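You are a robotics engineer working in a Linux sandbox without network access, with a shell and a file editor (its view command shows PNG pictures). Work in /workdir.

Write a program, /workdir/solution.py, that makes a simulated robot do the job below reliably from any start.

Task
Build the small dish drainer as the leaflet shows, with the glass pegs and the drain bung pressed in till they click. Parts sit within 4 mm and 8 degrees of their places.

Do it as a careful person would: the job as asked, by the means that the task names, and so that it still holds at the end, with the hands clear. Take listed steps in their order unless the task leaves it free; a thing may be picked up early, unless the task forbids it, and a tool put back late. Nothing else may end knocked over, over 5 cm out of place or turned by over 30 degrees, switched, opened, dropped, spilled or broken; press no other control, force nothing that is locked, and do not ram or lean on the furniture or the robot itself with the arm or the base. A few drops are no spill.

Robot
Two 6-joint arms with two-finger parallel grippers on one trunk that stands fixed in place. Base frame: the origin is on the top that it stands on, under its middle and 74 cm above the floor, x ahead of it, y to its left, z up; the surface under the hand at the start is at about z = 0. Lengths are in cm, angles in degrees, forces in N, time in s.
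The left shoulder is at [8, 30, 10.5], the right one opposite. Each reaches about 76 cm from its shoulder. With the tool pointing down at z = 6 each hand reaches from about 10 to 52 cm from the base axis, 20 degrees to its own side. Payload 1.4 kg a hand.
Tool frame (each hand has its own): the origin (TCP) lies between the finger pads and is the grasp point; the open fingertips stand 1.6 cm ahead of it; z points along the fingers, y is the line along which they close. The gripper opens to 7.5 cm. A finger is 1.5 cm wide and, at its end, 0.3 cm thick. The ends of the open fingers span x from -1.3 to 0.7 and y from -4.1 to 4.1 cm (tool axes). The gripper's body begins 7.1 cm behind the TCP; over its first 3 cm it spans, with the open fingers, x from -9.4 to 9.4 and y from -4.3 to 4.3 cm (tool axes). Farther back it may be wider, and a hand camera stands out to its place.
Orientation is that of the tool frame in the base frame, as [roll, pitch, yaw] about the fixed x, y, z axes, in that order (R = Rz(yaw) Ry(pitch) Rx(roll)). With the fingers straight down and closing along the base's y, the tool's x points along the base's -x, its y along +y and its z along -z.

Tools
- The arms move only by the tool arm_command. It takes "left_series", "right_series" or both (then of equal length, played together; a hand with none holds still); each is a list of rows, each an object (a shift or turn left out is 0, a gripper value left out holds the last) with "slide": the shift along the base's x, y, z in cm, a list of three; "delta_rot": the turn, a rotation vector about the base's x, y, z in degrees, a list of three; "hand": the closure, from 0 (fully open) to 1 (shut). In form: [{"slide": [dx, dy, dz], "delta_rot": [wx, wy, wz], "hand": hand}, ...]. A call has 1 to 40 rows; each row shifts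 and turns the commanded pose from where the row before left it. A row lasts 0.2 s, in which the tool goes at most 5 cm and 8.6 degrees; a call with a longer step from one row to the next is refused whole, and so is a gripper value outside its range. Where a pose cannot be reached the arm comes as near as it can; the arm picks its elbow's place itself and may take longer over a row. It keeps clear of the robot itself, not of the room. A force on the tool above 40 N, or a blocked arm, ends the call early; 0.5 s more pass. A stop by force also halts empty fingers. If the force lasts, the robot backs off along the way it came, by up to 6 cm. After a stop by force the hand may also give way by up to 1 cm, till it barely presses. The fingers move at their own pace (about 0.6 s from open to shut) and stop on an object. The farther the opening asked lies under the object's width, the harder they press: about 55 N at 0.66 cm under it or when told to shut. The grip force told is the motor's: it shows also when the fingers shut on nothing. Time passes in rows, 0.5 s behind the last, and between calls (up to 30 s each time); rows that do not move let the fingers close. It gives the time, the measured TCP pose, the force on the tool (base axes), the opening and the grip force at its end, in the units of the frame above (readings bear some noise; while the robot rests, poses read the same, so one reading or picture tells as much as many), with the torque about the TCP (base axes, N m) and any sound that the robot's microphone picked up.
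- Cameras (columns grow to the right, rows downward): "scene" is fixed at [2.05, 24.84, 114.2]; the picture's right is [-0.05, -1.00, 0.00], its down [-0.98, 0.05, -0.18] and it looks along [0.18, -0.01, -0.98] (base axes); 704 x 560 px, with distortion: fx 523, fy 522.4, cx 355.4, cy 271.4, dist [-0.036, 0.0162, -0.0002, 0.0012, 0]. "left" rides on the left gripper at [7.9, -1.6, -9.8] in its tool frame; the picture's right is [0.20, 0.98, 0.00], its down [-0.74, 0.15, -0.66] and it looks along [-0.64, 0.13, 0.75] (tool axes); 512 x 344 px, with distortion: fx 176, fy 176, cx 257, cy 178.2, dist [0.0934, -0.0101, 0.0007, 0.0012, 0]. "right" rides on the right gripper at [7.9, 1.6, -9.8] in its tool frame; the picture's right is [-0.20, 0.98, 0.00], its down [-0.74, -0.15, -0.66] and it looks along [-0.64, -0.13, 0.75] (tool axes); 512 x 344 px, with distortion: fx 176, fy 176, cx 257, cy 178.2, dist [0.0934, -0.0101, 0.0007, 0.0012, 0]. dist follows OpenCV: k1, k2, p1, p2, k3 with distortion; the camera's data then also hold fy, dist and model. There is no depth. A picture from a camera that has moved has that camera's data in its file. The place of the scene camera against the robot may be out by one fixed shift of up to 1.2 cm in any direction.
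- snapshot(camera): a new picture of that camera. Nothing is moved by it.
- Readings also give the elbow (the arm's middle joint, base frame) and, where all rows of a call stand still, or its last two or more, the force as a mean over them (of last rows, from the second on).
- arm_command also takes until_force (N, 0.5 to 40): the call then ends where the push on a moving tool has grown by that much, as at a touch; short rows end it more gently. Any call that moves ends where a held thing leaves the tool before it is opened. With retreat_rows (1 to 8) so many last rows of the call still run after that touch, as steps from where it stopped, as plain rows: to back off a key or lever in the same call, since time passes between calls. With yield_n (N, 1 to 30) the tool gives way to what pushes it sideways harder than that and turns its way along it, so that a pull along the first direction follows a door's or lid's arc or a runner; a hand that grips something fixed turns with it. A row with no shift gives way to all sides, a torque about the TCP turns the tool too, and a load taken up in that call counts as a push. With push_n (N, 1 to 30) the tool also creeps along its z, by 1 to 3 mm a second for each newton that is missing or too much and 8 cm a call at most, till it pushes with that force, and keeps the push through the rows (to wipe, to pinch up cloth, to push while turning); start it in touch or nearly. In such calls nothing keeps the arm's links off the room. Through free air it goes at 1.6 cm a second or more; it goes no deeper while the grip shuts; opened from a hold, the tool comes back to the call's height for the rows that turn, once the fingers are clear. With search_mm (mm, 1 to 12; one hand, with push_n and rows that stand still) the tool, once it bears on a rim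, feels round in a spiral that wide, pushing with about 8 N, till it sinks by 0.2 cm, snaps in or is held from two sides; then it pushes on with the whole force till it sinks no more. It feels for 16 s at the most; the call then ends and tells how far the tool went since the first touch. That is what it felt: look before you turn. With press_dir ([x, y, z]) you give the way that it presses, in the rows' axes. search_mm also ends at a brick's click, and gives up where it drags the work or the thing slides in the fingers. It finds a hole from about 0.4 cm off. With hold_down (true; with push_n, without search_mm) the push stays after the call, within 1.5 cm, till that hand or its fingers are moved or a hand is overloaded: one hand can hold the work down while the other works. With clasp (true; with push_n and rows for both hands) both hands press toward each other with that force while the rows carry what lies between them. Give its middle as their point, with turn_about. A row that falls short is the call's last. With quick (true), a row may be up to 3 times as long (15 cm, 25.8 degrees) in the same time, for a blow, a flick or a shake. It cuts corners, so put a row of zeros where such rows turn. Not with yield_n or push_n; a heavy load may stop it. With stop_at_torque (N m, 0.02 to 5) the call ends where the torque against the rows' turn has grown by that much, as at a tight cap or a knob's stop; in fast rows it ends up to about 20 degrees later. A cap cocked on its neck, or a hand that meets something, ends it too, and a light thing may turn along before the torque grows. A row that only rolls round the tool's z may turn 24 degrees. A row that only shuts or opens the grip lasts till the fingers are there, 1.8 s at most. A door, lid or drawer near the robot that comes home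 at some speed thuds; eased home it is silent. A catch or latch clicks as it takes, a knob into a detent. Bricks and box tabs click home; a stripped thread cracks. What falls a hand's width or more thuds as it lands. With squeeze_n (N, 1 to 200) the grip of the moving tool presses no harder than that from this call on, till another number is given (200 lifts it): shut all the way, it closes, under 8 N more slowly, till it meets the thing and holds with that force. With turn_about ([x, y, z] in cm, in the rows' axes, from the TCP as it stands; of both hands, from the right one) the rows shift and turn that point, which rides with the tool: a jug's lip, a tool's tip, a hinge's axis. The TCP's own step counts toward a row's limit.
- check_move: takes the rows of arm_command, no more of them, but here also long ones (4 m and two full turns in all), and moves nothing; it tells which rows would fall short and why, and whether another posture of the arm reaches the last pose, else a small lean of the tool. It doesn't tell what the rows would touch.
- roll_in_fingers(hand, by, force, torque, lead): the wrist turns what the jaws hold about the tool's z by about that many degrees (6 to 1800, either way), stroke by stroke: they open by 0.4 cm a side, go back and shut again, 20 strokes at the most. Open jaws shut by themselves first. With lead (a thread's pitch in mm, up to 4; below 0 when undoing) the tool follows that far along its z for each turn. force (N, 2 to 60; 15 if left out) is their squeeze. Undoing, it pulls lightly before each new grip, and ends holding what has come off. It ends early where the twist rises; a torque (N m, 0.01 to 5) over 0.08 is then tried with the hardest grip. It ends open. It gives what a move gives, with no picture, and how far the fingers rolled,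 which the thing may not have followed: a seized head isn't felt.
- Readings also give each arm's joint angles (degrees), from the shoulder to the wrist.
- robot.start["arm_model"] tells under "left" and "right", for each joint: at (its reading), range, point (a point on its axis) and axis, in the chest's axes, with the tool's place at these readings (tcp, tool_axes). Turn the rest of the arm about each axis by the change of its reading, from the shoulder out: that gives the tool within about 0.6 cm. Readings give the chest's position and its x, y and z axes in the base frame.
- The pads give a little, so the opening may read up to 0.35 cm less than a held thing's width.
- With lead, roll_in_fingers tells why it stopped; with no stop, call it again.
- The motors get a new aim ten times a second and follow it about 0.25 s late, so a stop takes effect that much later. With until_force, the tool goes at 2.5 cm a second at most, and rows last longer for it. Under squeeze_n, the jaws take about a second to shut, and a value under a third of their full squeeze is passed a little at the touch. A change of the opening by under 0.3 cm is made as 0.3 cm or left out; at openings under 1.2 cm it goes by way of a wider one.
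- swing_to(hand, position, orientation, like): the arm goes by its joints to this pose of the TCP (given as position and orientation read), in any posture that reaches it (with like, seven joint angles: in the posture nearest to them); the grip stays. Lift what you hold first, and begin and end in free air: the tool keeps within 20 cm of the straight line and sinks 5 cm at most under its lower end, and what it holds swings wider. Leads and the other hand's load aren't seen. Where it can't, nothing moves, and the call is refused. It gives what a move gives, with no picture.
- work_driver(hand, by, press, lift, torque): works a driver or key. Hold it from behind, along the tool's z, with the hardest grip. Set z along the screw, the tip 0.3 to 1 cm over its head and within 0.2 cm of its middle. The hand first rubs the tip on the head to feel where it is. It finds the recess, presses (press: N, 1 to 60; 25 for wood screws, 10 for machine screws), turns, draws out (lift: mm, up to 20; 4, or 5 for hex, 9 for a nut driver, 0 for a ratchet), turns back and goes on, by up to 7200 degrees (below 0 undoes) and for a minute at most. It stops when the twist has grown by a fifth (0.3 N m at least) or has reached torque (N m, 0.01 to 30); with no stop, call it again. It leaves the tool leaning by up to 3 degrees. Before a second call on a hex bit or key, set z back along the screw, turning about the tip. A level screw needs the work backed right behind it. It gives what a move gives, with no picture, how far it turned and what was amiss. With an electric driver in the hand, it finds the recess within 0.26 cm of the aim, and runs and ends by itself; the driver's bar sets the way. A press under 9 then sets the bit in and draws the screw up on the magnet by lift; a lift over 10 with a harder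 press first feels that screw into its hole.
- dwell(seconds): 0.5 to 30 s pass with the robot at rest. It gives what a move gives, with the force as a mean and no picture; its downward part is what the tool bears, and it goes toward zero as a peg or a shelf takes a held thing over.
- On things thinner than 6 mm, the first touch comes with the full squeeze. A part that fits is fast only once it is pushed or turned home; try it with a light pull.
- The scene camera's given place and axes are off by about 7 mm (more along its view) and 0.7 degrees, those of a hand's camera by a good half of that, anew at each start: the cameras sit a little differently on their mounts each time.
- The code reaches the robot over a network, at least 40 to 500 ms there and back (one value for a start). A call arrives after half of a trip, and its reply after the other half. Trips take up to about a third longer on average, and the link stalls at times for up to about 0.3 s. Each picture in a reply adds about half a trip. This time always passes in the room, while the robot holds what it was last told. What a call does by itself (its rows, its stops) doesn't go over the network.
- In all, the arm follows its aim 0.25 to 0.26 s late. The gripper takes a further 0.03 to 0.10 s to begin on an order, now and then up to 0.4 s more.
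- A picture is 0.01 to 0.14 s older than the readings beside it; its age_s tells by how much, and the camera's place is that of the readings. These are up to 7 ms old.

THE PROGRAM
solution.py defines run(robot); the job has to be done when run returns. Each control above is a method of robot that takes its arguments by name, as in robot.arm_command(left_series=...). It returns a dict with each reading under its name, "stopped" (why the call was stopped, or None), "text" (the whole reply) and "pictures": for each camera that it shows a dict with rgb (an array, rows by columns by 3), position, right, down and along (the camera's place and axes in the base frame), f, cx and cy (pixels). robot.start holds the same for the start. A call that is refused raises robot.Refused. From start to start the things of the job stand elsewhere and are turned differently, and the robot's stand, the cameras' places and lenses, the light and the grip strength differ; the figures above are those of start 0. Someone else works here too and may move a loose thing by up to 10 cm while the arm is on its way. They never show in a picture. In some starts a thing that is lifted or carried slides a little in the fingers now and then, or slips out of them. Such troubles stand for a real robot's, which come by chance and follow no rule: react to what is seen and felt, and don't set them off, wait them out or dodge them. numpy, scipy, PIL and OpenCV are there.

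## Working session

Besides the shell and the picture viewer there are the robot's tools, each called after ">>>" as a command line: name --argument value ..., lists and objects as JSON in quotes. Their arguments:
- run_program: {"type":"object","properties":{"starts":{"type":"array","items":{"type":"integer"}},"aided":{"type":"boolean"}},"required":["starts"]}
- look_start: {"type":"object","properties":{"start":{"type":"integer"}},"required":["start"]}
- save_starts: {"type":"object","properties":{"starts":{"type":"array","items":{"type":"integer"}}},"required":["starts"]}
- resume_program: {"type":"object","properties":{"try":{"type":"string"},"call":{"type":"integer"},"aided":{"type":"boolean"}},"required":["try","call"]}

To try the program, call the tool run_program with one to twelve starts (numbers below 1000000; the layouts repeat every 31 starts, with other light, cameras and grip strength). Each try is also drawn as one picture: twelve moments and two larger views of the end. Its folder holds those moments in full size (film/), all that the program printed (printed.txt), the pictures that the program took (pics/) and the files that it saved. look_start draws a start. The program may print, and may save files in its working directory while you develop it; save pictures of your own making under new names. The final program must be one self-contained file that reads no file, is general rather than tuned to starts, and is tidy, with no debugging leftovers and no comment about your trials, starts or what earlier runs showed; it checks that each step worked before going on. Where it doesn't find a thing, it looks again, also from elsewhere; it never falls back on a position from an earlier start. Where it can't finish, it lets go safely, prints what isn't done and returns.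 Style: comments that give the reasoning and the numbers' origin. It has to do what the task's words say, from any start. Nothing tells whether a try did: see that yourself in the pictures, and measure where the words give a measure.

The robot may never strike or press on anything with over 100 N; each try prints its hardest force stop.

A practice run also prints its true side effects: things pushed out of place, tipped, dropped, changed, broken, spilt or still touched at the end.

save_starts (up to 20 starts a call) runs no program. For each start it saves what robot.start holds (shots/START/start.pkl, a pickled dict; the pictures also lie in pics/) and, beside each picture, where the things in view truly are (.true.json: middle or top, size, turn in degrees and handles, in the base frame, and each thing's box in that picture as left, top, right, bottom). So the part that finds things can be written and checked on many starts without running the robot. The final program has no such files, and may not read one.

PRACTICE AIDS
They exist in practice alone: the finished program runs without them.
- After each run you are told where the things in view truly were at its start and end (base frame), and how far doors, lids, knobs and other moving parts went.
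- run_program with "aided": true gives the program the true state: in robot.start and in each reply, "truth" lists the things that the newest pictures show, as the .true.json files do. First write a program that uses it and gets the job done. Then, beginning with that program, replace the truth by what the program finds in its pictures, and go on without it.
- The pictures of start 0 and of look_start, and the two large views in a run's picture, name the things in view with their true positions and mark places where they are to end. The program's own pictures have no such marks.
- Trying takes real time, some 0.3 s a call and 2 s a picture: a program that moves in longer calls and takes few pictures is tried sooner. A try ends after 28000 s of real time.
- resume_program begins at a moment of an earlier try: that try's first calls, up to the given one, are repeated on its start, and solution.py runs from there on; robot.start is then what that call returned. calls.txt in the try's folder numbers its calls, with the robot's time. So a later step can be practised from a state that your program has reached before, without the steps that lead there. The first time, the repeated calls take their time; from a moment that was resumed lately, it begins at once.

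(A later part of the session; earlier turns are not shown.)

```bash
cd /workdir && ls && wc -l src/*.py && cat build.sh && cat src/1_geom.py src/2_shapes.py
```

```text
T1.pkl
T2.pkl
T3.pkl
__pycache__
a.txt
arm1.py
b.txt
base0.py
base1.py
base2.py
build.sh
cal009.pkl
cal1.py
ctl1.py
devlib.py
dig.py
downs.py
drops.py
dv.py
ex1.py
ex2.py
ex3.py
ex4.py
ex5.py
ex6.py
ex7.py
ex8.py
ex9.py
fing.pkl
fing0.py
fing1.py
geo0.py
gridv.py
held.pkl
kin.py
mont.py
part.sh
pics
pk.py
runs
sayv.sh
shots
show.py
solution.py
src
src_014
src_016
src_020
src_022
src_024
start0
sub.py
t.sh
t_.py
tdet.py
tfall.py
tplan.py
trel.pkl
trel.py
ttray.py
v
vis0.py
zoom.py
   114 src/1_geom.py
   322 src/2_shapes.py
   179 src/3_vision.py
   346 src/4_scene.py
   163 src/5_arm.py
    70 src/6_calib.py
   304 src/7_plan.py
   549 src/8_job.py
    51 src/dev.py
  2098 total
#!/bin/bash
# build.sh [extra dev files...]: concatenates the sources into solution.py
cd /workdir; cat src/[1-9]_*.py "$@" > solution.py; python3 -m py_compile solution.py && wc -l solution.py
import functools
import itertools

import cv2
import numpy as np
from numpy.linalg import inv, norm
from scipy.spatial import ConvexHull
from scipy.spatial.transform import Rotation

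# ---------------------------------------------------------------------------------------------
# Poses: 4x4 matrices in cm. Small motions are six numbers: a shift and a turn in degrees.
# ---------------------------------------------------------------------------------------------

X, Y, Z = np.eye(3)
RAD = np.pi / 180


def unit(v):
    return v / np.maximum(norm(v, axis=-1, keepdims=True), 1e-9)


def pose(shift=(0, 0, 0), turn=(0, 0, 0)):
    T = np.eye(4)
    T[:3, :3] = cv2.Rodrigues(RAD * np.array(turn, float))[0]
    T[:3, 3] = shift
    return T


def flat(x, y, yaw=0, z=0):
    return pose((x, y, z), yaw * Z)


def turn_of(R):
    return Rotation.from_matrix(R[:3, :3]).as_rotvec(degrees=True)


def yaw_of(T):
    return np.arctan2(T[1, 0], T[0, 0]) / RAD


def motion(T):
    return np.r_[T[:3, 3], turn_of(T)]


def carry(T, points):
    return np.asarray(points, float) @ T[:3, :3].T + T[:3, 3]


def shifted(T, shift):
    return pose(shift) @ T


def spread(shift, turn, frame=np.eye(4)):
    """Covariance of a small motion that has these deviations along and about `frame`'s axes."""
    R, t = frame[:3, :3], frame[:3, 3]
    A = np.block([[R, RAD * np.cross(t, R.T).T], [np.zeros((3, 3)), R]])
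    return A @ np.diag(np.r_[shift * np.ones(3), turn * np.ones(3)] ** 2) @ A.T


def facing(yaw, lean=(0, 0, 0)):
    """Fingers down, the hand camera looking toward `yaw`; then turned by `lean` (base axes)."""
    return pose(turn=lean) @ pose(turn=yaw * Z) @ pose(turn=180 * Y)


class Chain:
    """Kinematics from the arm's own description; `offsets` and `stand` correct it."""
    JOINTS = [0, 1, 3, 4, 5, 6]     # the third of the seven readings belongs to no joint
    # Degrees kept from the stops in planning, and in the corrections that follow. The wrist's
    # pitch works near its stop whenever the fingers point down, and its command runs ahead of it.
    MARGIN = np.array([3, 3, 3, 7, 3, 3])
    LAST = np.array([0.5, 0.5, 0.5, 3, 0.5, 0.5])

    def __init__(self, model, chest):
        self.home, limits, points, axes = (np.array(model[key], float)[self.JOINTS]
                                           for key in ('at', 'range', 'point', 'axis'))
        self.low, self.high = limits.T
        self.points, self.axes = points + chest, unit(axes)
        self.tool = pose(np.add(model['tcp'], chest), turn_of(np.transpose(model['tool_axes'])))
        self.offsets, self.stand = np.zeros(6), np.eye(4)

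    def links(self, q):
        """The tool's pose, and a point and the direction of each joint's axis."""
        T, points, axes = self.stand, [], []
        for point, axis, angle in zip(self.points, self.axes, q + self.offsets - self.home):
            points.append(carry(T, point))
            axes.append(T[:3, :3] @ axis)
            step = pose(turn=angle * axis)
            step[:3, 3] = point - carry(step, point)
            T = T @ step
        return T @ self.tool, np.array(points), np.array(axes)

    def forward(self, q):
        return self.links(q)[0]

    def solve(self, goal, q=None, pivot=(0, 0, 0), margin=MARGIN):
        """Joints for `goal`, and how far they miss it. At a stop the tool leans about `pivot`."""
        if q is None:
            x, y, _ = goal[:3, 3] - self.points[0]
            q = np.r_[self.axes[0, 2] * np.arctan2(y, x) / RAD, self.home[1:]]
        low, high, aim = self.low + margin, self.high - margin, carry(goal, pivot)
        weight = 0.03               # cm that one degree is worth: the place comes first
        for _ in range(40):
            T, points, axes = self.links(q)
            at = carry(T, pivot)
            off = np.r_[aim - at, turn_of(goal[:3, :3] @ T[:3, :3].T)]
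            J = np.vstack([RAD * np.cross(axes, at - points).T, weight * axes.T])
            error = off * np.repeat([1, weight], 3)
            for _ in range(2):
                step = np.linalg.solve(J.T @ J + 2e-5 * np.eye(6), J.T @ error)
                J = J * ~((q <= low) & (step < 0) | (q >= high) & (step > 0))
            if abs(step).max() < 0.005:
                break
            q = np.clip(q + step * min(1, 25 / abs(step).max()), low, high)
        return q, norm(off[:3]) + norm(off[3:]) / 5


# ---------------------------------------------------------------------------------------------
# Shapes. Sizes were measured from hand-camera pictures of the kit. Every frame has its origin
# in the middle of the thing's underside and z up.
# ---------------------------------------------------------------------------------------------

# Colour weights whose sum over (inside - outside) is positive across an edge of that kind.
ANY = np.zeros(3)
LIGHT = np.ones(3) / 3
DARK = -LIGHT
WOOD = np.array([0.8, 0.0, -0.8])
TEAL = np.array([-1.5, 1.0, 0.5])
GREY = np.array([0.9, -3.0, 2.1])

POINT, TANGENT, FACE, BACK, KIND, RADIUS = (slice(k, k + 3) for k in range(0, 18, 3))


def spokes(count):
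    angle = (np.arange(count) + 0.5) * 2 * np.pi / count
    return np.stack([np.cos(angle), np.sin(angle), 0 * angle], 1)


class Outline:
    """Short pieces of edge. Each has the thing's inside on its left, seen from outside.

    A piece shows only while its `face` looks toward the camera and its `back` away from it. With
    a `radius` it stands for the flank of a round bar that runs through its point.
    """

    def __init__(self):
        self.rows = np.zeros((0, 16))

    def add(self, points, tangent, kind, face=(0, 0, 0), back=(0, 0, 0), radius=0):
        rows = np.zeros((len(points), 16))
        for column, value in zip((POINT, TANGENT, FACE, BACK, KIND, RADIUS),
                                 (points, tangent, face, back, kind, radius)):
            rows[:, column] = value
        self.rows = np.vstack([self.rows, rows])
        return self

    def line(self, a, b, kind, gap=0.5, **more):
        a, b = np.array(a, float), np.array(b, float)
        count = int(norm(b - a) / gap + 0.5) or 1
        along = (np.arange(count)[:, None] + 0.5) / count
        return self.add(a + along * (b - a), unit(b - a), kind, **more)

    def bar(self, a, b, radius, kind, gap=0.5):
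        return self.line(a, b, kind, gap, radius=radius).line(b, a, kind, gap, radius=radius)

    def dome(self, centre, radius, kind, way, count=12):
        """The round end of an upright bar; `way` is 1 at its top and -1 at its foot."""
        out = spokes(count)
        return self.add(np.tile(centre, (count, 1)), np.cross(Z, out), kind, face=-way * out, radius=radius)

    def circle(self, centre, radius, kind, count=12, wall=0):
        out = spokes(count)
        return self.add(centre + radius * out, np.cross(Z, out), kind, face=wall * out)

    def rectangle(self, centre, half, kind, wall=0, corner=0.1, gap=0.5, radius=0):
        """Level sides; `wall` 1 keeps those near the camera, -1 the far ones."""
        corners = np.array([[-1, -1, 0], [1, -1, 0], [1, 1, 0], [-1, 1, 0]]) * (*half, 0) + centre
        for a, b in zip(corners, np.roll(corners, -1, 0)):
            t = unit(b - a)
            self.line(a + corner * t, b - corner * t, kind, gap,
                      face=wall * np.cross(t, Z), radius=radius)
        return self

    def block(self, size, gap=0.7):
        """A wooden block: its foot and its lit top's edge in front, its top's edge behind."""
        *half, height = size
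        self.rectangle(0 * Z, half, WOOD, 1, gap=gap)
        self.rectangle(height * Z, half, LIGHT, 1, gap=gap)
        return self.rectangle(height * Z, half, WOOD, -1, gap=gap)


def carry_rows(T, rows):
    rows = rows.copy()
    for column in (POINT, TANGENT, FACE, BACK):
        rows[:, column] = rows[:, column] @ T[:3, :3].T
    rows[:, POINT] += T[:3, 3]
    return rows


# Half length, half width and height.
TRAY = (20, 12, 2.3)
RAIL = (13.7, 1.1, 1.8)
HOOP = (4.8, 0.3, 9.4)
CUP = (2.8, 5.5, 8.5)
DIVIDER = (2.45, 0.2, 10.5)
PEG = (0.8, 0.8, 10.6)
BUNG = (1.4, 1.4, 2.5)
HOOP_STAND = (11.7, 5.8, 3.0)
DIVIDER_STAND = (3.03, 2.52, 2.04)
PEG_STAND = (4.5, 4.5, 1.5)

FLOOR = 0.8                                     # the tray's floor
PINS = [(x, y, 2.1) for x in (-17.1, 8.1) for y in (0, 9)]
SOCKETS = [(x, -7.5, 2.08) for x in (-15.5, -8, -0.5, 7)]
RING = (15, -7.5, 1.48)
FRAME = (15, 4.5, 1.88)
HOLES = 3.4 * np.arange(-3, 4)                  # along a rail, and along the hoops' stand
LEG, BAR, WIRE = 4.5, 9.1, 0.26                 # a hoop: half its span, its bar's height, its radius


def tray_outline():
    edges = Outline()
    edges.rectangle(1.68 * Z, (19.75, 11.75), GREY, -1, corner=1.5, gap=0.8, radius=0.25)
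    edges.rectangle(0.8 * Z, (20, 11.95), GREY, 1, corner=1.5, gap=0.8)
    for pin in PINS:
        edges.circle(pin, 0.38, LIGHT, 10)
    for socket in SOCKETS:
        edges.circle(socket - 0.06 * Z, 0.52, DARK, 12).circle(socket, 1.0, LIGHT, 18)
    edges.circle(RING, 1.48, LIGHT, 22).circle(RING - 0.06 * Z, 1.05, DARK, 16)
    edges.rectangle(FRAME, (3.18, 5.86), LIGHT, 1, gap=0.6)
    return edges.rectangle(FRAME, (2.91, 5.59), DARK, -1, gap=0.6)


def rail_outline():
    edges = Outline().block(np.add(RAIL, (0.03, 0.03, 0)), 0.5)
    for x in HOLES:
        edges.circle((x, 0, RAIL[2] - 0.07), 0.3, DARK)
    for x in (-12.6, 12.6):
        edges.circle((x, 0, RAIL[2] - 0.07), 0.41, DARK)
    return edges


def hoop_outline():
    """Two legs, shoulders of 1.5 cm radius and a level bar."""
    edges, angle = Outline(), np.linspace(0, np.pi / 2, 5)
    half = np.c_[np.r_[LEG, LEG - 1.5 + 1.5 * np.cos(angle)], np.zeros(6),
                 np.r_[0, BAR - 1.5 + 1.5 * np.sin(angle)]]
    path = np.vstack([half, half[::-1] * (-1, 1, 1)])
    for a, b in zip(path, path[1:]):
        edges.bar(a, b, WIRE, ANY)
    for x in (-LEG, LEG):
        edges.dome((x, 0, WIRE), WIRE, ANY, -1, 8)
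    return edges


def cup_outline():
    """The rim inside and out, the foot, and the four rounded corners."""
    edges, top = Outline(), CUP[2] * Z
    edges.rectangle(top, (2.79, 5.48), LIGHT, -1, corner=0.8, gap=0.4)
    edges.rectangle(top, (2.48, 5.18), DARK, corner=0.7, gap=0.4)
    edges.rectangle(0.1 * Z, (2.72, 5.39), LIGHT, 1, corner=0.8, gap=0.3)
    for x, y in itertools.product((-1, 1), repeat=2):
        ends = np.array([(2.19 * x, 4.84 * y, 0.6), (2.19 * x, 4.84 * y, 8)])
        edges.line(*ends[::x * y], LIGHT, face=x * X, back=y * Y, radius=0.63)
        edges.line(*ends[::-x * y], LIGHT, face=y * Y, back=x * X, radius=0.63)
    return edges


def divider_outline():
    """A plate with bevelled upper corners. An edge is on its silhouette where one of the edge's
    two faces shows and the other does not."""
    edges, rim = Outline(), np.array([(2.42, 0, 0), (2.42, 0, 9.5), (1.82, 0, 10.47)])
    rim = np.vstack([rim, rim[::-1] * (-1, 1, 1)])
    for side, (start, end) in itertools.product((-1, 1), zip(rim, np.roll(rim, -1, 0))):
        narrow = np.cross(Y, unit(end - start))
        ends = np.array([start, end]) + side * DIVIDER[1] * Y
        edges.line(*ends[::-side], TEAL, 0.4, face=side * Y, back=narrow)
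        edges.line(*ends[::side], TEAL, 0.4, face=narrow, back=side * Y)
    return edges


def peg_outline():
    """A tapering shaft with a round head, on a thinner stub."""
    edges = Outline().bar(0.2 * Z, 0.6 * Z, 0.55, TEAL, 0.2)
    for z in np.arange(1.6, 9.5):
        edges.bar(z * Z, (z + 1) * Z, 0.815 - 0.0125 * z, TEAL, 0.35)
    edges.circle(0 * Z, 0.47, TEAL, 14, wall=1).circle(1.28 * Z, 0.75, TEAL, 20, wall=1)
    return edges.dome(9.85 * Z, 0.68, TEAL, 1, 20)


def bung_outline():
    """Only the silhouette shows. Seen aslant, the knob takes over from the flange's far side."""
    edges, out = Outline().circle(0.95 * Z, 1.37, DARK, 48, wall=1), spokes(48)
    edges.add(1.25 * Z + 1.37 * out, np.cross(Z, out), DARK, face=out + 0.65 * Z, back=out)
    out = spokes(24)
    return edges.add(2.5 * Z + 0.71 * out, np.cross(Z, out), DARK, face=-out - 0.4 * Z)


def box(size, x=0, y=0, z=0):
    """Middle and half widths of a box that stands at this place."""
    a, b, height = size
    return np.array([(x, y, z + height / 2), (a, b, height / 2)])


def sheet(a, b, z, gap=1.0):
    """Points over a level rectangle with these half widths."""
    xs, ys = (np.linspace(-h, h, 1 + int(2 * h / gap + 0.9)) for h in (a, b))
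    return np.array([(x, y, z) for x in xs for y in ys])


def border(a, b, z, gap=1.0):
    points = sheet(a, b, z, gap)
    return points[(abs(points[:, :2]) > (a - 0.01, b - 0.01)).any(1)]


def lathed(*rings):
    """Points round the z axis, from (radius, height) pairs."""
    return np.vstack([radius * spokes(16) + z * Z for radius, z in rings])


def mirrored(*points):
    return np.vstack([np.multiply(points, (x, y, 1)) for x in (-1, 1) for y in (-1, 1)])


class Solid:
    """A part as convex pieces, which gives its edges whichever way up it lies. `marks` are edges
    within its silhouette, and after one of the `flips` it looks much the same."""

    def __init__(self, kind, pieces, flips, marks=Outline()):
        self.kind, self.pieces, self.flips, self.marks = kind, pieces, flips, marks

    def outline(self, eye):
        sight = unit(self.pieces[0].mean(0) - eye)
        right = unit(np.cross(sight, (1, 0.7, 0.01)))

        def seen(points):
            return (points - eye) @ np.c_[right, np.cross(right, sight)] / ((points - eye) @ sight)[:, None]

        hulls, edges = [ConvexHull(seen(piece)) for piece in self.pieces], Outline()
        for piece, hull in zip(self.pieces, hulls):
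            for a, b in zip(hull.vertices, np.roll(hull.vertices, -1)):
                edges.line(piece[a], piece[b], self.kind, 0.3)
        at = seen(edges.rows[:, POINT])
        bare = np.all([(at @ hull.equations[:, :2].T + hull.equations[:, 2]).max(1) > -1e-4
                       for hull in hulls], axis=0)
        return np.vstack([edges.rows[bare], self.marks.rows])


class Kind:
    """What a thing is like: its edges, its bulk, and patches (points, colour, weight) by which it
    is first found. It looks the same after a turn by `repeat` degrees."""

    def __init__(self, name, outline, boxes, patches=(), repeat=180):
        self.name, self.outline, self.boxes = name, outline, boxes
        self.patches, self.repeat = patches, repeat
        a, b, self.top = np.max([middle + half for middle, half in boxes], axis=0)
        self.feet = np.array(list(itertools.product((-a, a), (-b, b), [0])))
        self.middle = self.top / 2 * Z

    def grains(self):
        """Points 5 mm apart that fill the thing, 2.5 mm within its faces."""
        if self.name == 'hoop':
            return self.outline.rows[:, POINT]
        inner = [(middle, np.maximum(half - 0.25, 0)) for middle, half in self.boxes]
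        return np.vstack([middle + sheet(a, b, z, 0.5) for middle, (a, b, c) in inner
                          for z in np.linspace(-c, c, 1 + int(4 * c + 0.9))])


PEG_SEATS = [flat(x, y, z=0.3) for x in (-2.8, 2.8) for y in (-2.8, 2.8)]

tray_kind = Kind('base', tray_outline(), [box((20, 12, FLOOR))]
                 + [box((20, 0.25, 1.95), y=y) for y in (-11.75, 11.75)]
                 + [box((0.25, 12, 1.95), x=x) for x in (-19.75, 19.75)]
                 + [box((0.14, 5.86, FRAME[2]), FRAME[0] + x, FRAME[1]) for x in (-3.05, 3.05)]
                 + [box((3.18, 0.14, FRAME[2]), FRAME[0], FRAME[1] + y) for y in (-5.73, 5.73)],
                 [(border(19, 11, 1.5), 'tray', 1), (sheet(16, 8, 1.5, 3), 'tray', 0.5),
                  (border(21.5, 13.5, 1.5), 'tray', -1)])
rail_kind = Kind('rail', rail_outline(), [box(RAIL)],
                 [(sheet(13, 0.5, 1.5), 'rail', 0.6), (border(14.5, 2.5, 1.5), 'rail', -0.6),
                  (np.outer((-13.2, 13.2), X) + 1.5 * Z, 'rail', 0.3),
                  (np.outer((-14.7, 14.7), X) + 1.5 * Z, 'rail', -0.3)])
hoop_kind = Kind('hoop', hoop_outline(), [box((0.3, 0.3, 9.1), x) for x in (-LEG, LEG)]
                 + [box((4.5, 0.3, 0.8), z=8.6)])
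cup_kind = Kind('cup', cup_outline(), [box((2.8, 5.5, 0.25))]
                + [box((0.13, 5.5, 8.5), x) for x in (-2.67, 2.67)]
                + [box((2.8, 0.13, 8.5), y=y) for y in (-5.37, 5.37)],
                [(sheet(2.4, 5.1, 8), 'white', 0.5), (sheet(2.4, 5.1, 0.5), 'white', 0.5),
                 (border(4, 6.7, 0), 'table', 0.4), (border(4, 6.7, 8), 'white', -0.5)])
divider_kind = Kind('divider', divider_outline(), [box(DIVIDER)],
                    [(np.vstack([sheet(2, 0, z) for z in (3.5, 6.5, 9.5)]), 'teal', 1)])
peg_kind = Kind('peg', peg_outline(), [box(PEG)], [(np.outer((3, 6, 9), Z), 'teal', 0.3)], repeat=1)
bung_kind = Kind('bung', bung_outline(), [box((1.4, 1.4, 1.25)), box((0.7, 0.7, 2.5))],
                 [(sheet(0.7, 0.7, 1.2, 0.5), 'black', 1), (border(2.3, 2.3, 1.2), 'black', -1.5),
                  (border(2.3, 2.3, 0), 'table', 0.3)], repeat=1)
hoop_stand_kind = Kind('hoop stand', Outline().block(HOOP_STAND), [box(HOOP_STAND)],
                       [(border(11.1, 5.3, 3), 'wood', 1), (sheet(9, 3, 3, 2), 'wood', 0.3),
                        (border(13, 7.1, 3), 'wood', -0.8)])
divider_stand_kind = Kind('divider stand', Outline().block(DIVIDER_STAND, 0.4), [box(DIVIDER_STAND)],
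                          [(border(2.5, 1.8, 2), 'wood', 0.6), (border(4.3, 3.6, 2), 'wood', -0.5)])
peg_stand_kind = Kind('peg stand', Outline().block(PEG_STAND, 0.5), [box(PEG_STAND)],
                      [(border(4, 4, 1.5), 'wood', 1), (sheet(2, 2, 1.5), 'wood', 0.6),
                       (border(5.7, 5.7, 1.5), 'wood', -1)], repeat=90)

def rail_holes():
    edges = Outline()
    for x, way in itertools.product([*HOLES, -12.6, 12.6], (-1, 1)):
        out = spokes(12)
        edges.add((x, 0, 0.9 + 0.83 * way) + (0.41 if abs(x) > 12 else 0.3) * out,
                  way * np.cross(Z, out), DARK, face=way * Z)
    return edges


def cup_mouth():
    edges = Outline().rectangle(CUP[2] * Z, (2.48, 5.18), DARK, corner=0.7, gap=0.3)
    edges.rows[:, FACE] = Z
    return edges


CUP_RIM = [(x, y, z) for z in (0, CUP[2]) for x, y in ((2.8, 4.85), (2.63, 5.3), (2.2, 5.48))]
SOLIDS = {
    rail_kind: Solid(WOOD, [mirrored((13.73, 1.13, 0), (13.73, 1.13, 1.8))],
                     [30 * X, 60 * X, 90 * X, -30 * X, -60 * X], rail_holes()),
    cup_kind: Solid(LIGHT, [mirrored(*CUP_RIM)], [180 * X], cup_mouth()),
    divider_kind: Solid(TEAL, [mirrored((2.42, 0.2, 0), (2.42, 0.2, 9.5), (1.82, 0.2, 10.47))], [180 * X]),
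    peg_kind: Solid(TEAL, [lathed((0.8, 1.3), (0.68, 9.85), (0.55, 10.25), (0.25, 10.5)),
                           lathed((0.5, 0), (0.55, 1.3))], [180 * X]),
    bung_kind: Solid(DARK, [lathed((1.37, 0.95), (1.37, 1.25)), lathed((1, 0), (1, 1)),
                            lathed((0.71, 1), (0.71, 2.5))],
                     [*45 * spokes(6), *90 * spokes(8), *135 * spokes(6), 180 * X])}
PAINT = {rail_kind: 'rail', hoop_kind: 'wire', cup_kind: 'white', divider_kind: 'teal', peg_kind: 'teal',
         bung_kind: 'spot'}

# The robot's own feet, which the hand has to keep away from.
mast_kind = Kind('mast', Outline(), [box((radius * a, radius * b, height)) for a, b, _ in spokes(16)[:4]
                                     for radius, height in ((5.2, 4), (3.4, 25))])
shoulder_kind = Kind('shoulder', Outline(), [box((3.6, 10, 1)), box((4, 4, 15))])
```

```bash
cd /workdir && cat src/4_scene.py
```

```text
# ---------------------------------------------------------------------------------------------
# The things on the table, and how they are found
# ---------------------------------------------------------------------------------------------

# By how many cm and degrees a calibrated camera still strays: over the tray, and at full reach.
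WOBBLE, STRAY = (0.07, 0.2), (0.15, 0.35)

# Shares of an outline that meet edges: true poses reach 0.75 to 1 and false ones stay under 0.5,
# except for long things that are shifted along themselves.
GOOD, SURE = 0.6, 0.88

# Against the green table, which cancels each camera's colour cast: log(red / green),
# log(blue / green), the tolerance of these, and the range of log brightness.
COLOURS = {'table': (0.0, 0.02, 0.05, -1.0, 1.0), 'tray': (0.04, 0.21, 0.05, -1.2, 0.2),
           'rail': (0.34, -0.36, 0.11, -1.5, 2.0), 'wood': (0.26, -0.15, 0.09, -1.5, 2.0),
           'white': (0.1, 0.1, 0.035, -0.8, 2.0), 'teal': (-0.56, 0.05, 0.2, -1.5, 2.0),
           'black': (0.08, 0.12, 0.12, -9.0, -0.75), 'spot': (0.08, 0.14, 0.05, -9.0, -0.75),
           'wire': (0.1, 0.07, 0.12, -0.6, 9.0)}


def tones(rgb):
    red, green, blue = np.moveaxis(np.log(np.maximum(rgb, 0) + 3), -1, 0)
    return np.stack([red - green, blue - green, green], -1)


def table_colour(views):
    """The middle of all mildly green pixels; wood is redder and the teal parts far greener."""
    seen = np.vstack([tones(view.rgb.reshape(-1, 3)[::5]) for view in views])
    red, blue = seen[:, 0], seen[:, 1]
    green = (red > -0.3) & (red < 0.08) & (red + blue < -0.16)
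    return np.median(seen[green] if green.sum() > 200 else seen, axis=0)


def colour_map(view, colour):
    """How well each pixel shows this colour, from 0 to 1."""
    tone = tones(view.rgb) - view.arm.table
    red, blue, tolerance, darkest, brightest = COLOURS[colour]
    match = np.clip(2 - norm(tone[..., :2] - (red, blue), axis=-1) / tolerance, 0, 1)
    if colour == 'wire':    # chrome has little colour of its own, but differs from its background
        around = cv2.medianBlur(view.rgb.astype(np.uint8), 17)
        apart = norm(view.rgb - around, axis=-1) / (6 + 0.12 * around.mean(-1))
        match = (0.6 + 0.4 * match) * np.clip(apart - 0.3, 0, 1)
    if colour == 'spot':    # black that is also darker than its background, which may be the tray
        around = tones(cv2.medianBlur(view.rgb.astype(np.uint8), 61)) - view.arm.table
        match *= np.clip((around - tone)[..., 2] / 0.4, 0, 1)
    return np.float32(match * (tone[..., 2] > darkest) * (tone[..., 2] < brightest))


def likeness(view, points, colour, known=()):
    """How well the picture shows this colour at these world points: 0 to 1, or nan if they are
    unseen or in line with one of the `known` things."""
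    match, eye = colour_map(view, colour), inv(view.camera)
    for thing in known:
        local = carry(eye @ thing.pose, thing.kind.grains)
        for at, depth in zip(view.pixels(local), local[:, 2]):
            if depth > 2:
                cv2.circle(match, at.round().astype(int), int(2 + 0.35 * view.lens[0] / depth), np.nan, -1)
    local = carry(eye, points)
    at, seen = view.shows(local)
    match = cv2.remap(match, at.astype(np.float32), None, cv2.INTER_LINEAR)
    # Flat sight lines cross too many other things.
    steep = view.camera[2, 3] - points[..., 2] > 0.35 * norm(local, axis=-1)
    return np.where(seen & steep, match, np.nan)


def candidates(views, patches, repeat, centre, reach, others=(), berth=0, count=5):
    """Poses on the free table near `centre` at which these colour patches fit best."""
    gap = 0.5
    margin = int(max(norm(points[:, :2], axis=1).max() for points, _, _ in patches) / gap) + 1
    half = int(reach / gap) + margin
    grid = np.stack(np.meshgrid(*(c + gap * np.arange(-half, half + 1) for c in centre[:2]), [0]), -1)[:, :, 0]
    layers = {}
    for points, colour, weight in patches:
        for point in points:
            layers.setdefault((colour, round(point[2], 1)), []).append([*point, weight / len(points)])
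    yaws = np.arange(0, repeat, min(10, 120 / margin))
    scores = np.zeros((len(yaws), *grid.shape[:2]), np.float32)
    for (colour, z), points in layers.items():
        points = np.array(points)
        seen = np.array([likeness(view, grid + z * Z, colour) for view in views])
        sights, seen = (~np.isnan(seen)).sum(0), np.nan_to_num(seen)
        # Bare table is often hidden behind things, so one sight of it is enough.
        layer = seen.max(0) if colour == 'table' else seen.sum(0) / np.maximum(sights, 1)
        layer = np.where(sights > 0, layer, 0.25).astype(np.float32)
        for score, yaw in zip(scores, yaws):
            column, row, _ = (margin + carry(flat(0, 0, yaw), points[:, :3]) / gap).round().astype(int).T
            kernel = np.zeros((2 * margin + 1,) * 2, np.float32)
            np.add.at(kernel, (row, column), points[:, 3])
            score += cv2.filter2D(layer, -1, kernel)
    free = abs(grid - centre)[..., :2].max(-1) <= reach
    for other in others:
        free &= distance(other, grid) > berth
    best = free * scores.max(0) / sum(max(weight, 0) for _, _, weight in patches)
    for _ in range(count):
        row, column = np.unravel_index(best.argmax(), best.shape)
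        if best[row, column] < 0.35:
            return
        yield flat(*grid[row, column, :2], yaws[scores[:, row, column].argmax()])
        best[norm(grid - grid[row, column], axis=-1) < 2 + 0.15 * margin * gap] = 0


def turns(degrees):
    return Rotation.from_rotvec(degrees.reshape(-1, 3), degrees=True).as_matrix().reshape(*degrees.shape, 3)


class Cloud:
    """The space round `centre` in 4 mm cells: how well all views give each cell a part's colour.
    The part lies where it fills such cells and leaves those round it empty."""
    GAP = 0.4

    def __init__(self, views, kind, centre, reach, others):
        self.kind, self.random = kind, np.random.default_rng(0)
        self.size = (np.array([2 * reach, 2 * reach, TALLEST + 1]) / self.GAP).astype(int)
        self.corner = np.r_[centre[:2] - reach, -1.5 * self.GAP]
        cells = np.indices(self.size).transpose(1, 2, 3, 0).reshape(-1, self.size[2], 3)
        self.grid = self.corner + self.GAP * (cells + 0.5)
        alike = [other for other in others if PAINT.get(other.kind) == PAINT[kind]]
        seen = np.array([likeness(view, self.grid, PAINT[kind], alike) for view in views])
        filled = np.nansum(seen, axis=0) / ((~np.isnan(seen)).sum(0) + 1.5)
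        for other in others:
            near = norm((self.grid[:, 0] - other.pose[:3, 3])[:, :2], axis=1) < norm(other.kind.feet[0]) + 1
            filled[near] *= distance(other, self.grid[near] + 0.2 * Z) > 0
        filled[:, 0] = -1
        self.filled = filled.reshape(self.size)
        around = self.random.uniform(kind.feet[0] - 1.3, kind.feet[-1] + 2 * kind.middle + 1.3, (9000, 3))
        away = distance(Thing(kind, None, np.eye(4)), around)
        inside = self.random.permutation(np.resize(kind.grains, (max(50, len(kind.grains)), 3)))
        self.points = np.vstack([inside[:50], around[(away > 0.7) & (away < 1.3)][:50]]) - kind.middle

    def score(self, R, t):
        index = ((R @ self.points.T).swapaxes(-1, -2) + (t - self.corner)[..., None, :]) / self.GAP
        found = self.filled[tuple(np.moveaxis(np.clip(index.astype(int), 0, self.size - 1), -1, 0))]
        return found[..., :50].mean(-1) - 0.8 * np.maximum(found[..., 50:], 0).mean(-1)

    def best(self, R, t, count):
        """The best poses that differ from each other."""
        scores, kept = self.score(R, t), []
        order = np.argsort(-scores)[:5000]
        while len(order) and len(kept) < count:
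            kept.append(order[0])
            order = order[norm(t[order] - t[order[0]], axis=1)
                          + 2 * norm(R[order, :, 2] - R[order[0], :, 2], axis=1) > 2]
        return R[kept], t[kept]

    def postures(self, count=6, starts=60000):
        """Random starts near the quarter turns are improved step by step."""
        random, kind = self.random, self.kind
        R = (turns(random.normal(0, (10, 10, 0), (starts, 3))) @ turns(random.uniform(0, 360, (starts, 1)) * Z)
             @ turns(90 * np.array([0 * X, X, X, Y, 2 * X])[random.integers(0, 5, starts)]))
        odds = np.maximum(self.filled.ravel(), 0.01).astype(float) ** 4
        t = (self.grid.reshape(-1, 3)[random.choice(len(odds), starts, p=odds / odds.sum())]
             - (R @ self.points[random.integers(0, 50, starts), :, None])[..., 0])
        R, t = self.best(R, t, 200)
        levers = np.sqrt((self.points ** 2).mean(0).sum() - (self.points ** 2).mean(0))
        for step in np.geomspace(0.7, 0.12, 14):
            shifts, swings = random.normal(0, step, (2, len(t), 80, 3)) * np.linspace(0, 1, 80)[:, None]
            R, t = R[:, None] @ turns(swings / levers / RAD), t[:, None] + shifts
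            pick = np.arange(len(t)), self.score(R, t).argmax(1)
            R, t = R[pick], t[pick]
        return [pose(shift, turn_of(turn)) @ pose(-kind.middle) for turn, shift in zip(*self.best(R, t, count))]


def agreement(fits):
    """The share of edges met over several views. A few can match by chance, so ten that missed
    are counted in."""
    return sum(fit.share * fit.count for fit in fits) / (10 + sum(fit.count for fit in fits))


class Thing:
    """A part or a stand. It rests on the table (no parent), in another thing, or in a hand."""

    def __init__(self, kind, parent=None, local=None):
        self.kind, self.parent, self.local = kind, parent, local
        self.missing, self.fallen = local is None, False

    @property
    def pose(self):
        return self.local if self.parent is None else self.parent.pose @ self.local

    @property
    def root(self):
        return self.parent.root if isinstance(self.parent, Thing) else self

    def within(self, other):
        return self is other or isinstance(self.parent, Thing) and self.parent.within(other)


class Scene:
    GROUND = np.mgrid[-20:80, -80:100, 0:1][..., 0].transpose(1, 2, 0)     # a point per cm

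    def __init__(self):
        self.things, self.bare = [], np.zeros(self.GROUND.shape[:2], bool)

    def add(self, *details):
        self.things.append(Thing(*details))
        return self.things[-1]

    def placed(self):
        return [thing for thing in self.things if thing.root.local is not None]

    def note_table(self, view):
        self.bare |= likeness(view, self.GROUND, 'table') > 0.5

    def strange_ground(self):
        """Cells on or beside which something unknown may stand: no bare table was seen there."""
        known = self.bare.copy()
        for thing in self.placed():
            known |= distance(thing, self.GROUND + 0.5 * Z) < 2
        strange = cv2.morphologyEx(np.uint8(~known), cv2.MORPH_OPEN, np.ones((3, 3)))
        return cv2.dilate(strange, np.ones((3, 3)))

    def outline(self, view, thing, members=None):
        """The edges of a thing and of what it holds, in its own frame, less those behind others."""
        eye, known, rows = view.camera[:3, 3], [(other, other.pose) for other in self.placed()], []
        for member, T in known:
            if member in members if members else member.within(thing):
                edges = member.kind.outline.rows
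                if member.fallen and member.kind in SOLIDS:
                    edges = SOLIDS[member.kind].outline(carry(inv(T), eye))
                points = carry(T, edges[:, POINT])
                clear = np.ones(len(points), bool)
                for other, U in known:
                    if other is not member:
                        start = carry(inv(U), eye)
                        ray = carry(inv(U), points) - start + 1e-9
                        for middle, half in other.kind.boxes:
                            sides = np.array([(middle + s * (half + 0.1) - start) / ray for s in (-1, 1)])
                            enters, leaves = sides.min(0).max(1), sides.max(0).min(1)
                            clear &= (enters > leaves) | (enters > 0.985) | (leaves < 0)
                rows.append(carry_rows(inv(thing.pose) @ T, edges[clear]))
        return np.vstack(rows)

    def fit(self, view, thing, shift, turn, members=None):
        """Fit a thing that stands level, within about `shift` and `turn` of its known pose."""
        guess = inv(view.camera) @ thing.pose
        own = spread((shift, shift, 0.01), (0.01, 0.01, turn * (thing.kind.repeat > 1) + 0.01))
        doubt = own + spread(*STRAY, inv(guess))
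        fit = Fit(view, self.outline(view, thing, members), guess, doubt)
        x, y, _, _, _, yaw = own @ inv(doubt) @ fit.step
        fit.level, fit.seen = thing.pose @ flat(x, y, yaw), view.camera @ fit.pose
        return fit

    def confirm(self, views, thing, shift, turn):
        """Refine a loose thing's pose in the nearest views; the share of its edges that they show."""
        near = sorted(views, key=lambda view: -view.trace(
            thing.kind.outline.rows, inv(view.camera) @ thing.pose)[2].sum()
            / norm(view.camera[:3, 3] - thing.pose[:3, 3]))[:3]
        thing.local = max((self.fit(view, thing, shift, turn) for view in near),
                          key=lambda fit: fit.count * (fit.share - 0.5)).level
        return agreement([self.fit(view, thing, 0.2, 1) for view in near])

    def pin(self, views, thing, own):
        """The same for a thing that may lie any way up. Its covariance `own` shrinks view by view,
        as in a Kalman filter."""
        for _ in range(2):
            fits = []
            for view in views:
                guess = inv(view.camera) @ thing.pose
                doubt = own + spread(*STRAY, inv(guess))
                fits.append(Fit(view, self.outline(view, thing), guess, doubt))
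                if fits[-1].share > 0.4:
                    gain = own @ inv(doubt)
                    thing.local = thing.local @ pose(*(gain @ fits[-1].step).reshape(2, 3))
                    own = own - gain @ (doubt - inv(inv(doubt) + fits[-1].weight)) @ gain.T
        return fits

    def drop(self, part, most=3):
        """How far a part would sink before it rests on something; -1 if it reaches into it."""
        falls = np.arange(-1, most, 0.1)
        points = carry(part.pose, part.kind.grains) - falls[:, None, None] * Z
        room = np.min([points[..., 2]] + [distance(other, points) for other in self.placed()
                                          if other is not part], axis=0).min(1)
        free = room > 0.2
        rests = falls[:-1][free[:-1] & ~free[1:]]
        return rests[abs(rests).argmin()] if len(rests) else most if free.all() else -1

    def trace(self, views, part, centre, hunches):
        """Where a fallen part may lie near `centre`: merits, shares of edges met, and poses, the
        best first. The `hunches` are tried along with what its colour suggests."""
        kind, about, found = part.kind, pose(part.kind.middle), []
        part.parent, part.fallen = None, True

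        def leading(count):
            return sorted(found, key=lambda entry: -entry[0])[:count]

        def consider(T, trusted=False):
            part.local = squared(kind, T)
            if kind in SOLIDS and not trusted and -1 < (sink := self.drop(part)) < 1.5:
                part.local = shifted(part.local, -sink * Z)
            fits = self.pin(views, part, spread(0.3, 15 if kind is bung_kind else 4, about))
            # Seen edge-on, a hoop looks like any straight line.
            open_ = [kind is not hoop_kind or min(1, 3 * abs(unit(fit.pose[:3, 3]) @ fit.pose[:3, 1]))
                     for fit in fits]
            merit = np.dot(open_, [fit.count * (fit.share - 0.45) for fit in fits])
            doubt = 0 if trusted else 0.1 + np.clip(abs(self.drop(part)) - 0.6, 0, 2) / 4
            found.append((merit * (1 - doubt), agreement(fits), squared(kind, part.local)))

        others = [other for other in self.placed() if other is not part]
        for reach in (9, 25):
            for T in Cloud(views, kind, centre, reach, others).postures():
                consider(T)
        for _, _, T in leading(2) * (kind in SOLIDS):
            for flip in SOLIDS[kind].flips:
                consider(T @ about @ pose(turn=flip) @ inv(about))
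        for _, _, T in leading(6):
            consider(T)
        for T in hunches:
            consider(T, trusted=True)
        return leading(20)

    def find(self, views, thing, centre, reach, least=GOOD):
        """Search for a loose thing by colour, and accept the place where its edges agree best."""
        before, found = thing.local, None
        others = [other for other in self.placed() if other.root is not thing and other.parent is None]
        patches = list(thing.kind.patches)
        for part in self.things:
            if part.parent is thing and thing.kind is not tray_kind:
                patches += [(carry(part.local, points), *rest) for points, *rest in part.kind.patches]
        berth = min(thing.kind.boxes[0][1][:2]) - 0.5
        for thing.local in candidates(views, patches, thing.kind.repeat, centre, reach, others, berth):
            if thing.kind is tray_kind and abs(yaw_of(inv(before) @ thing.local)) > 90:
                thing.local = thing.local @ flat(0, 0, 180)
            share = self.confirm(views, thing, 0.5, 4)
            if share > least:
                least, found = share, thing.local
            if share > SURE:
                break
        thing.local = before if found is None else found
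        thing.missing &= found is None
        return found is not None


def squared(kind, T):
    """The same pose, told so that a rail's z points upward and a round part's y is level."""
    if kind is rail_kind and T[2, 2] < 0:
        return T @ pose(kind.top * Z, 180 * X)
    return T @ flat(0, 0, np.arctan2(T[2, 1], T[2, 0]) / RAD) if kind.repeat == 1 else T


def distance(thing, points):
    """From world points to a thing's bulk."""
    local = carry(inv(thing.pose), points)
    return np.min([norm(np.maximum(abs(local - middle) - half, 0), axis=-1)
                   for middle, half in thing.kind.boxes], axis=0)
```

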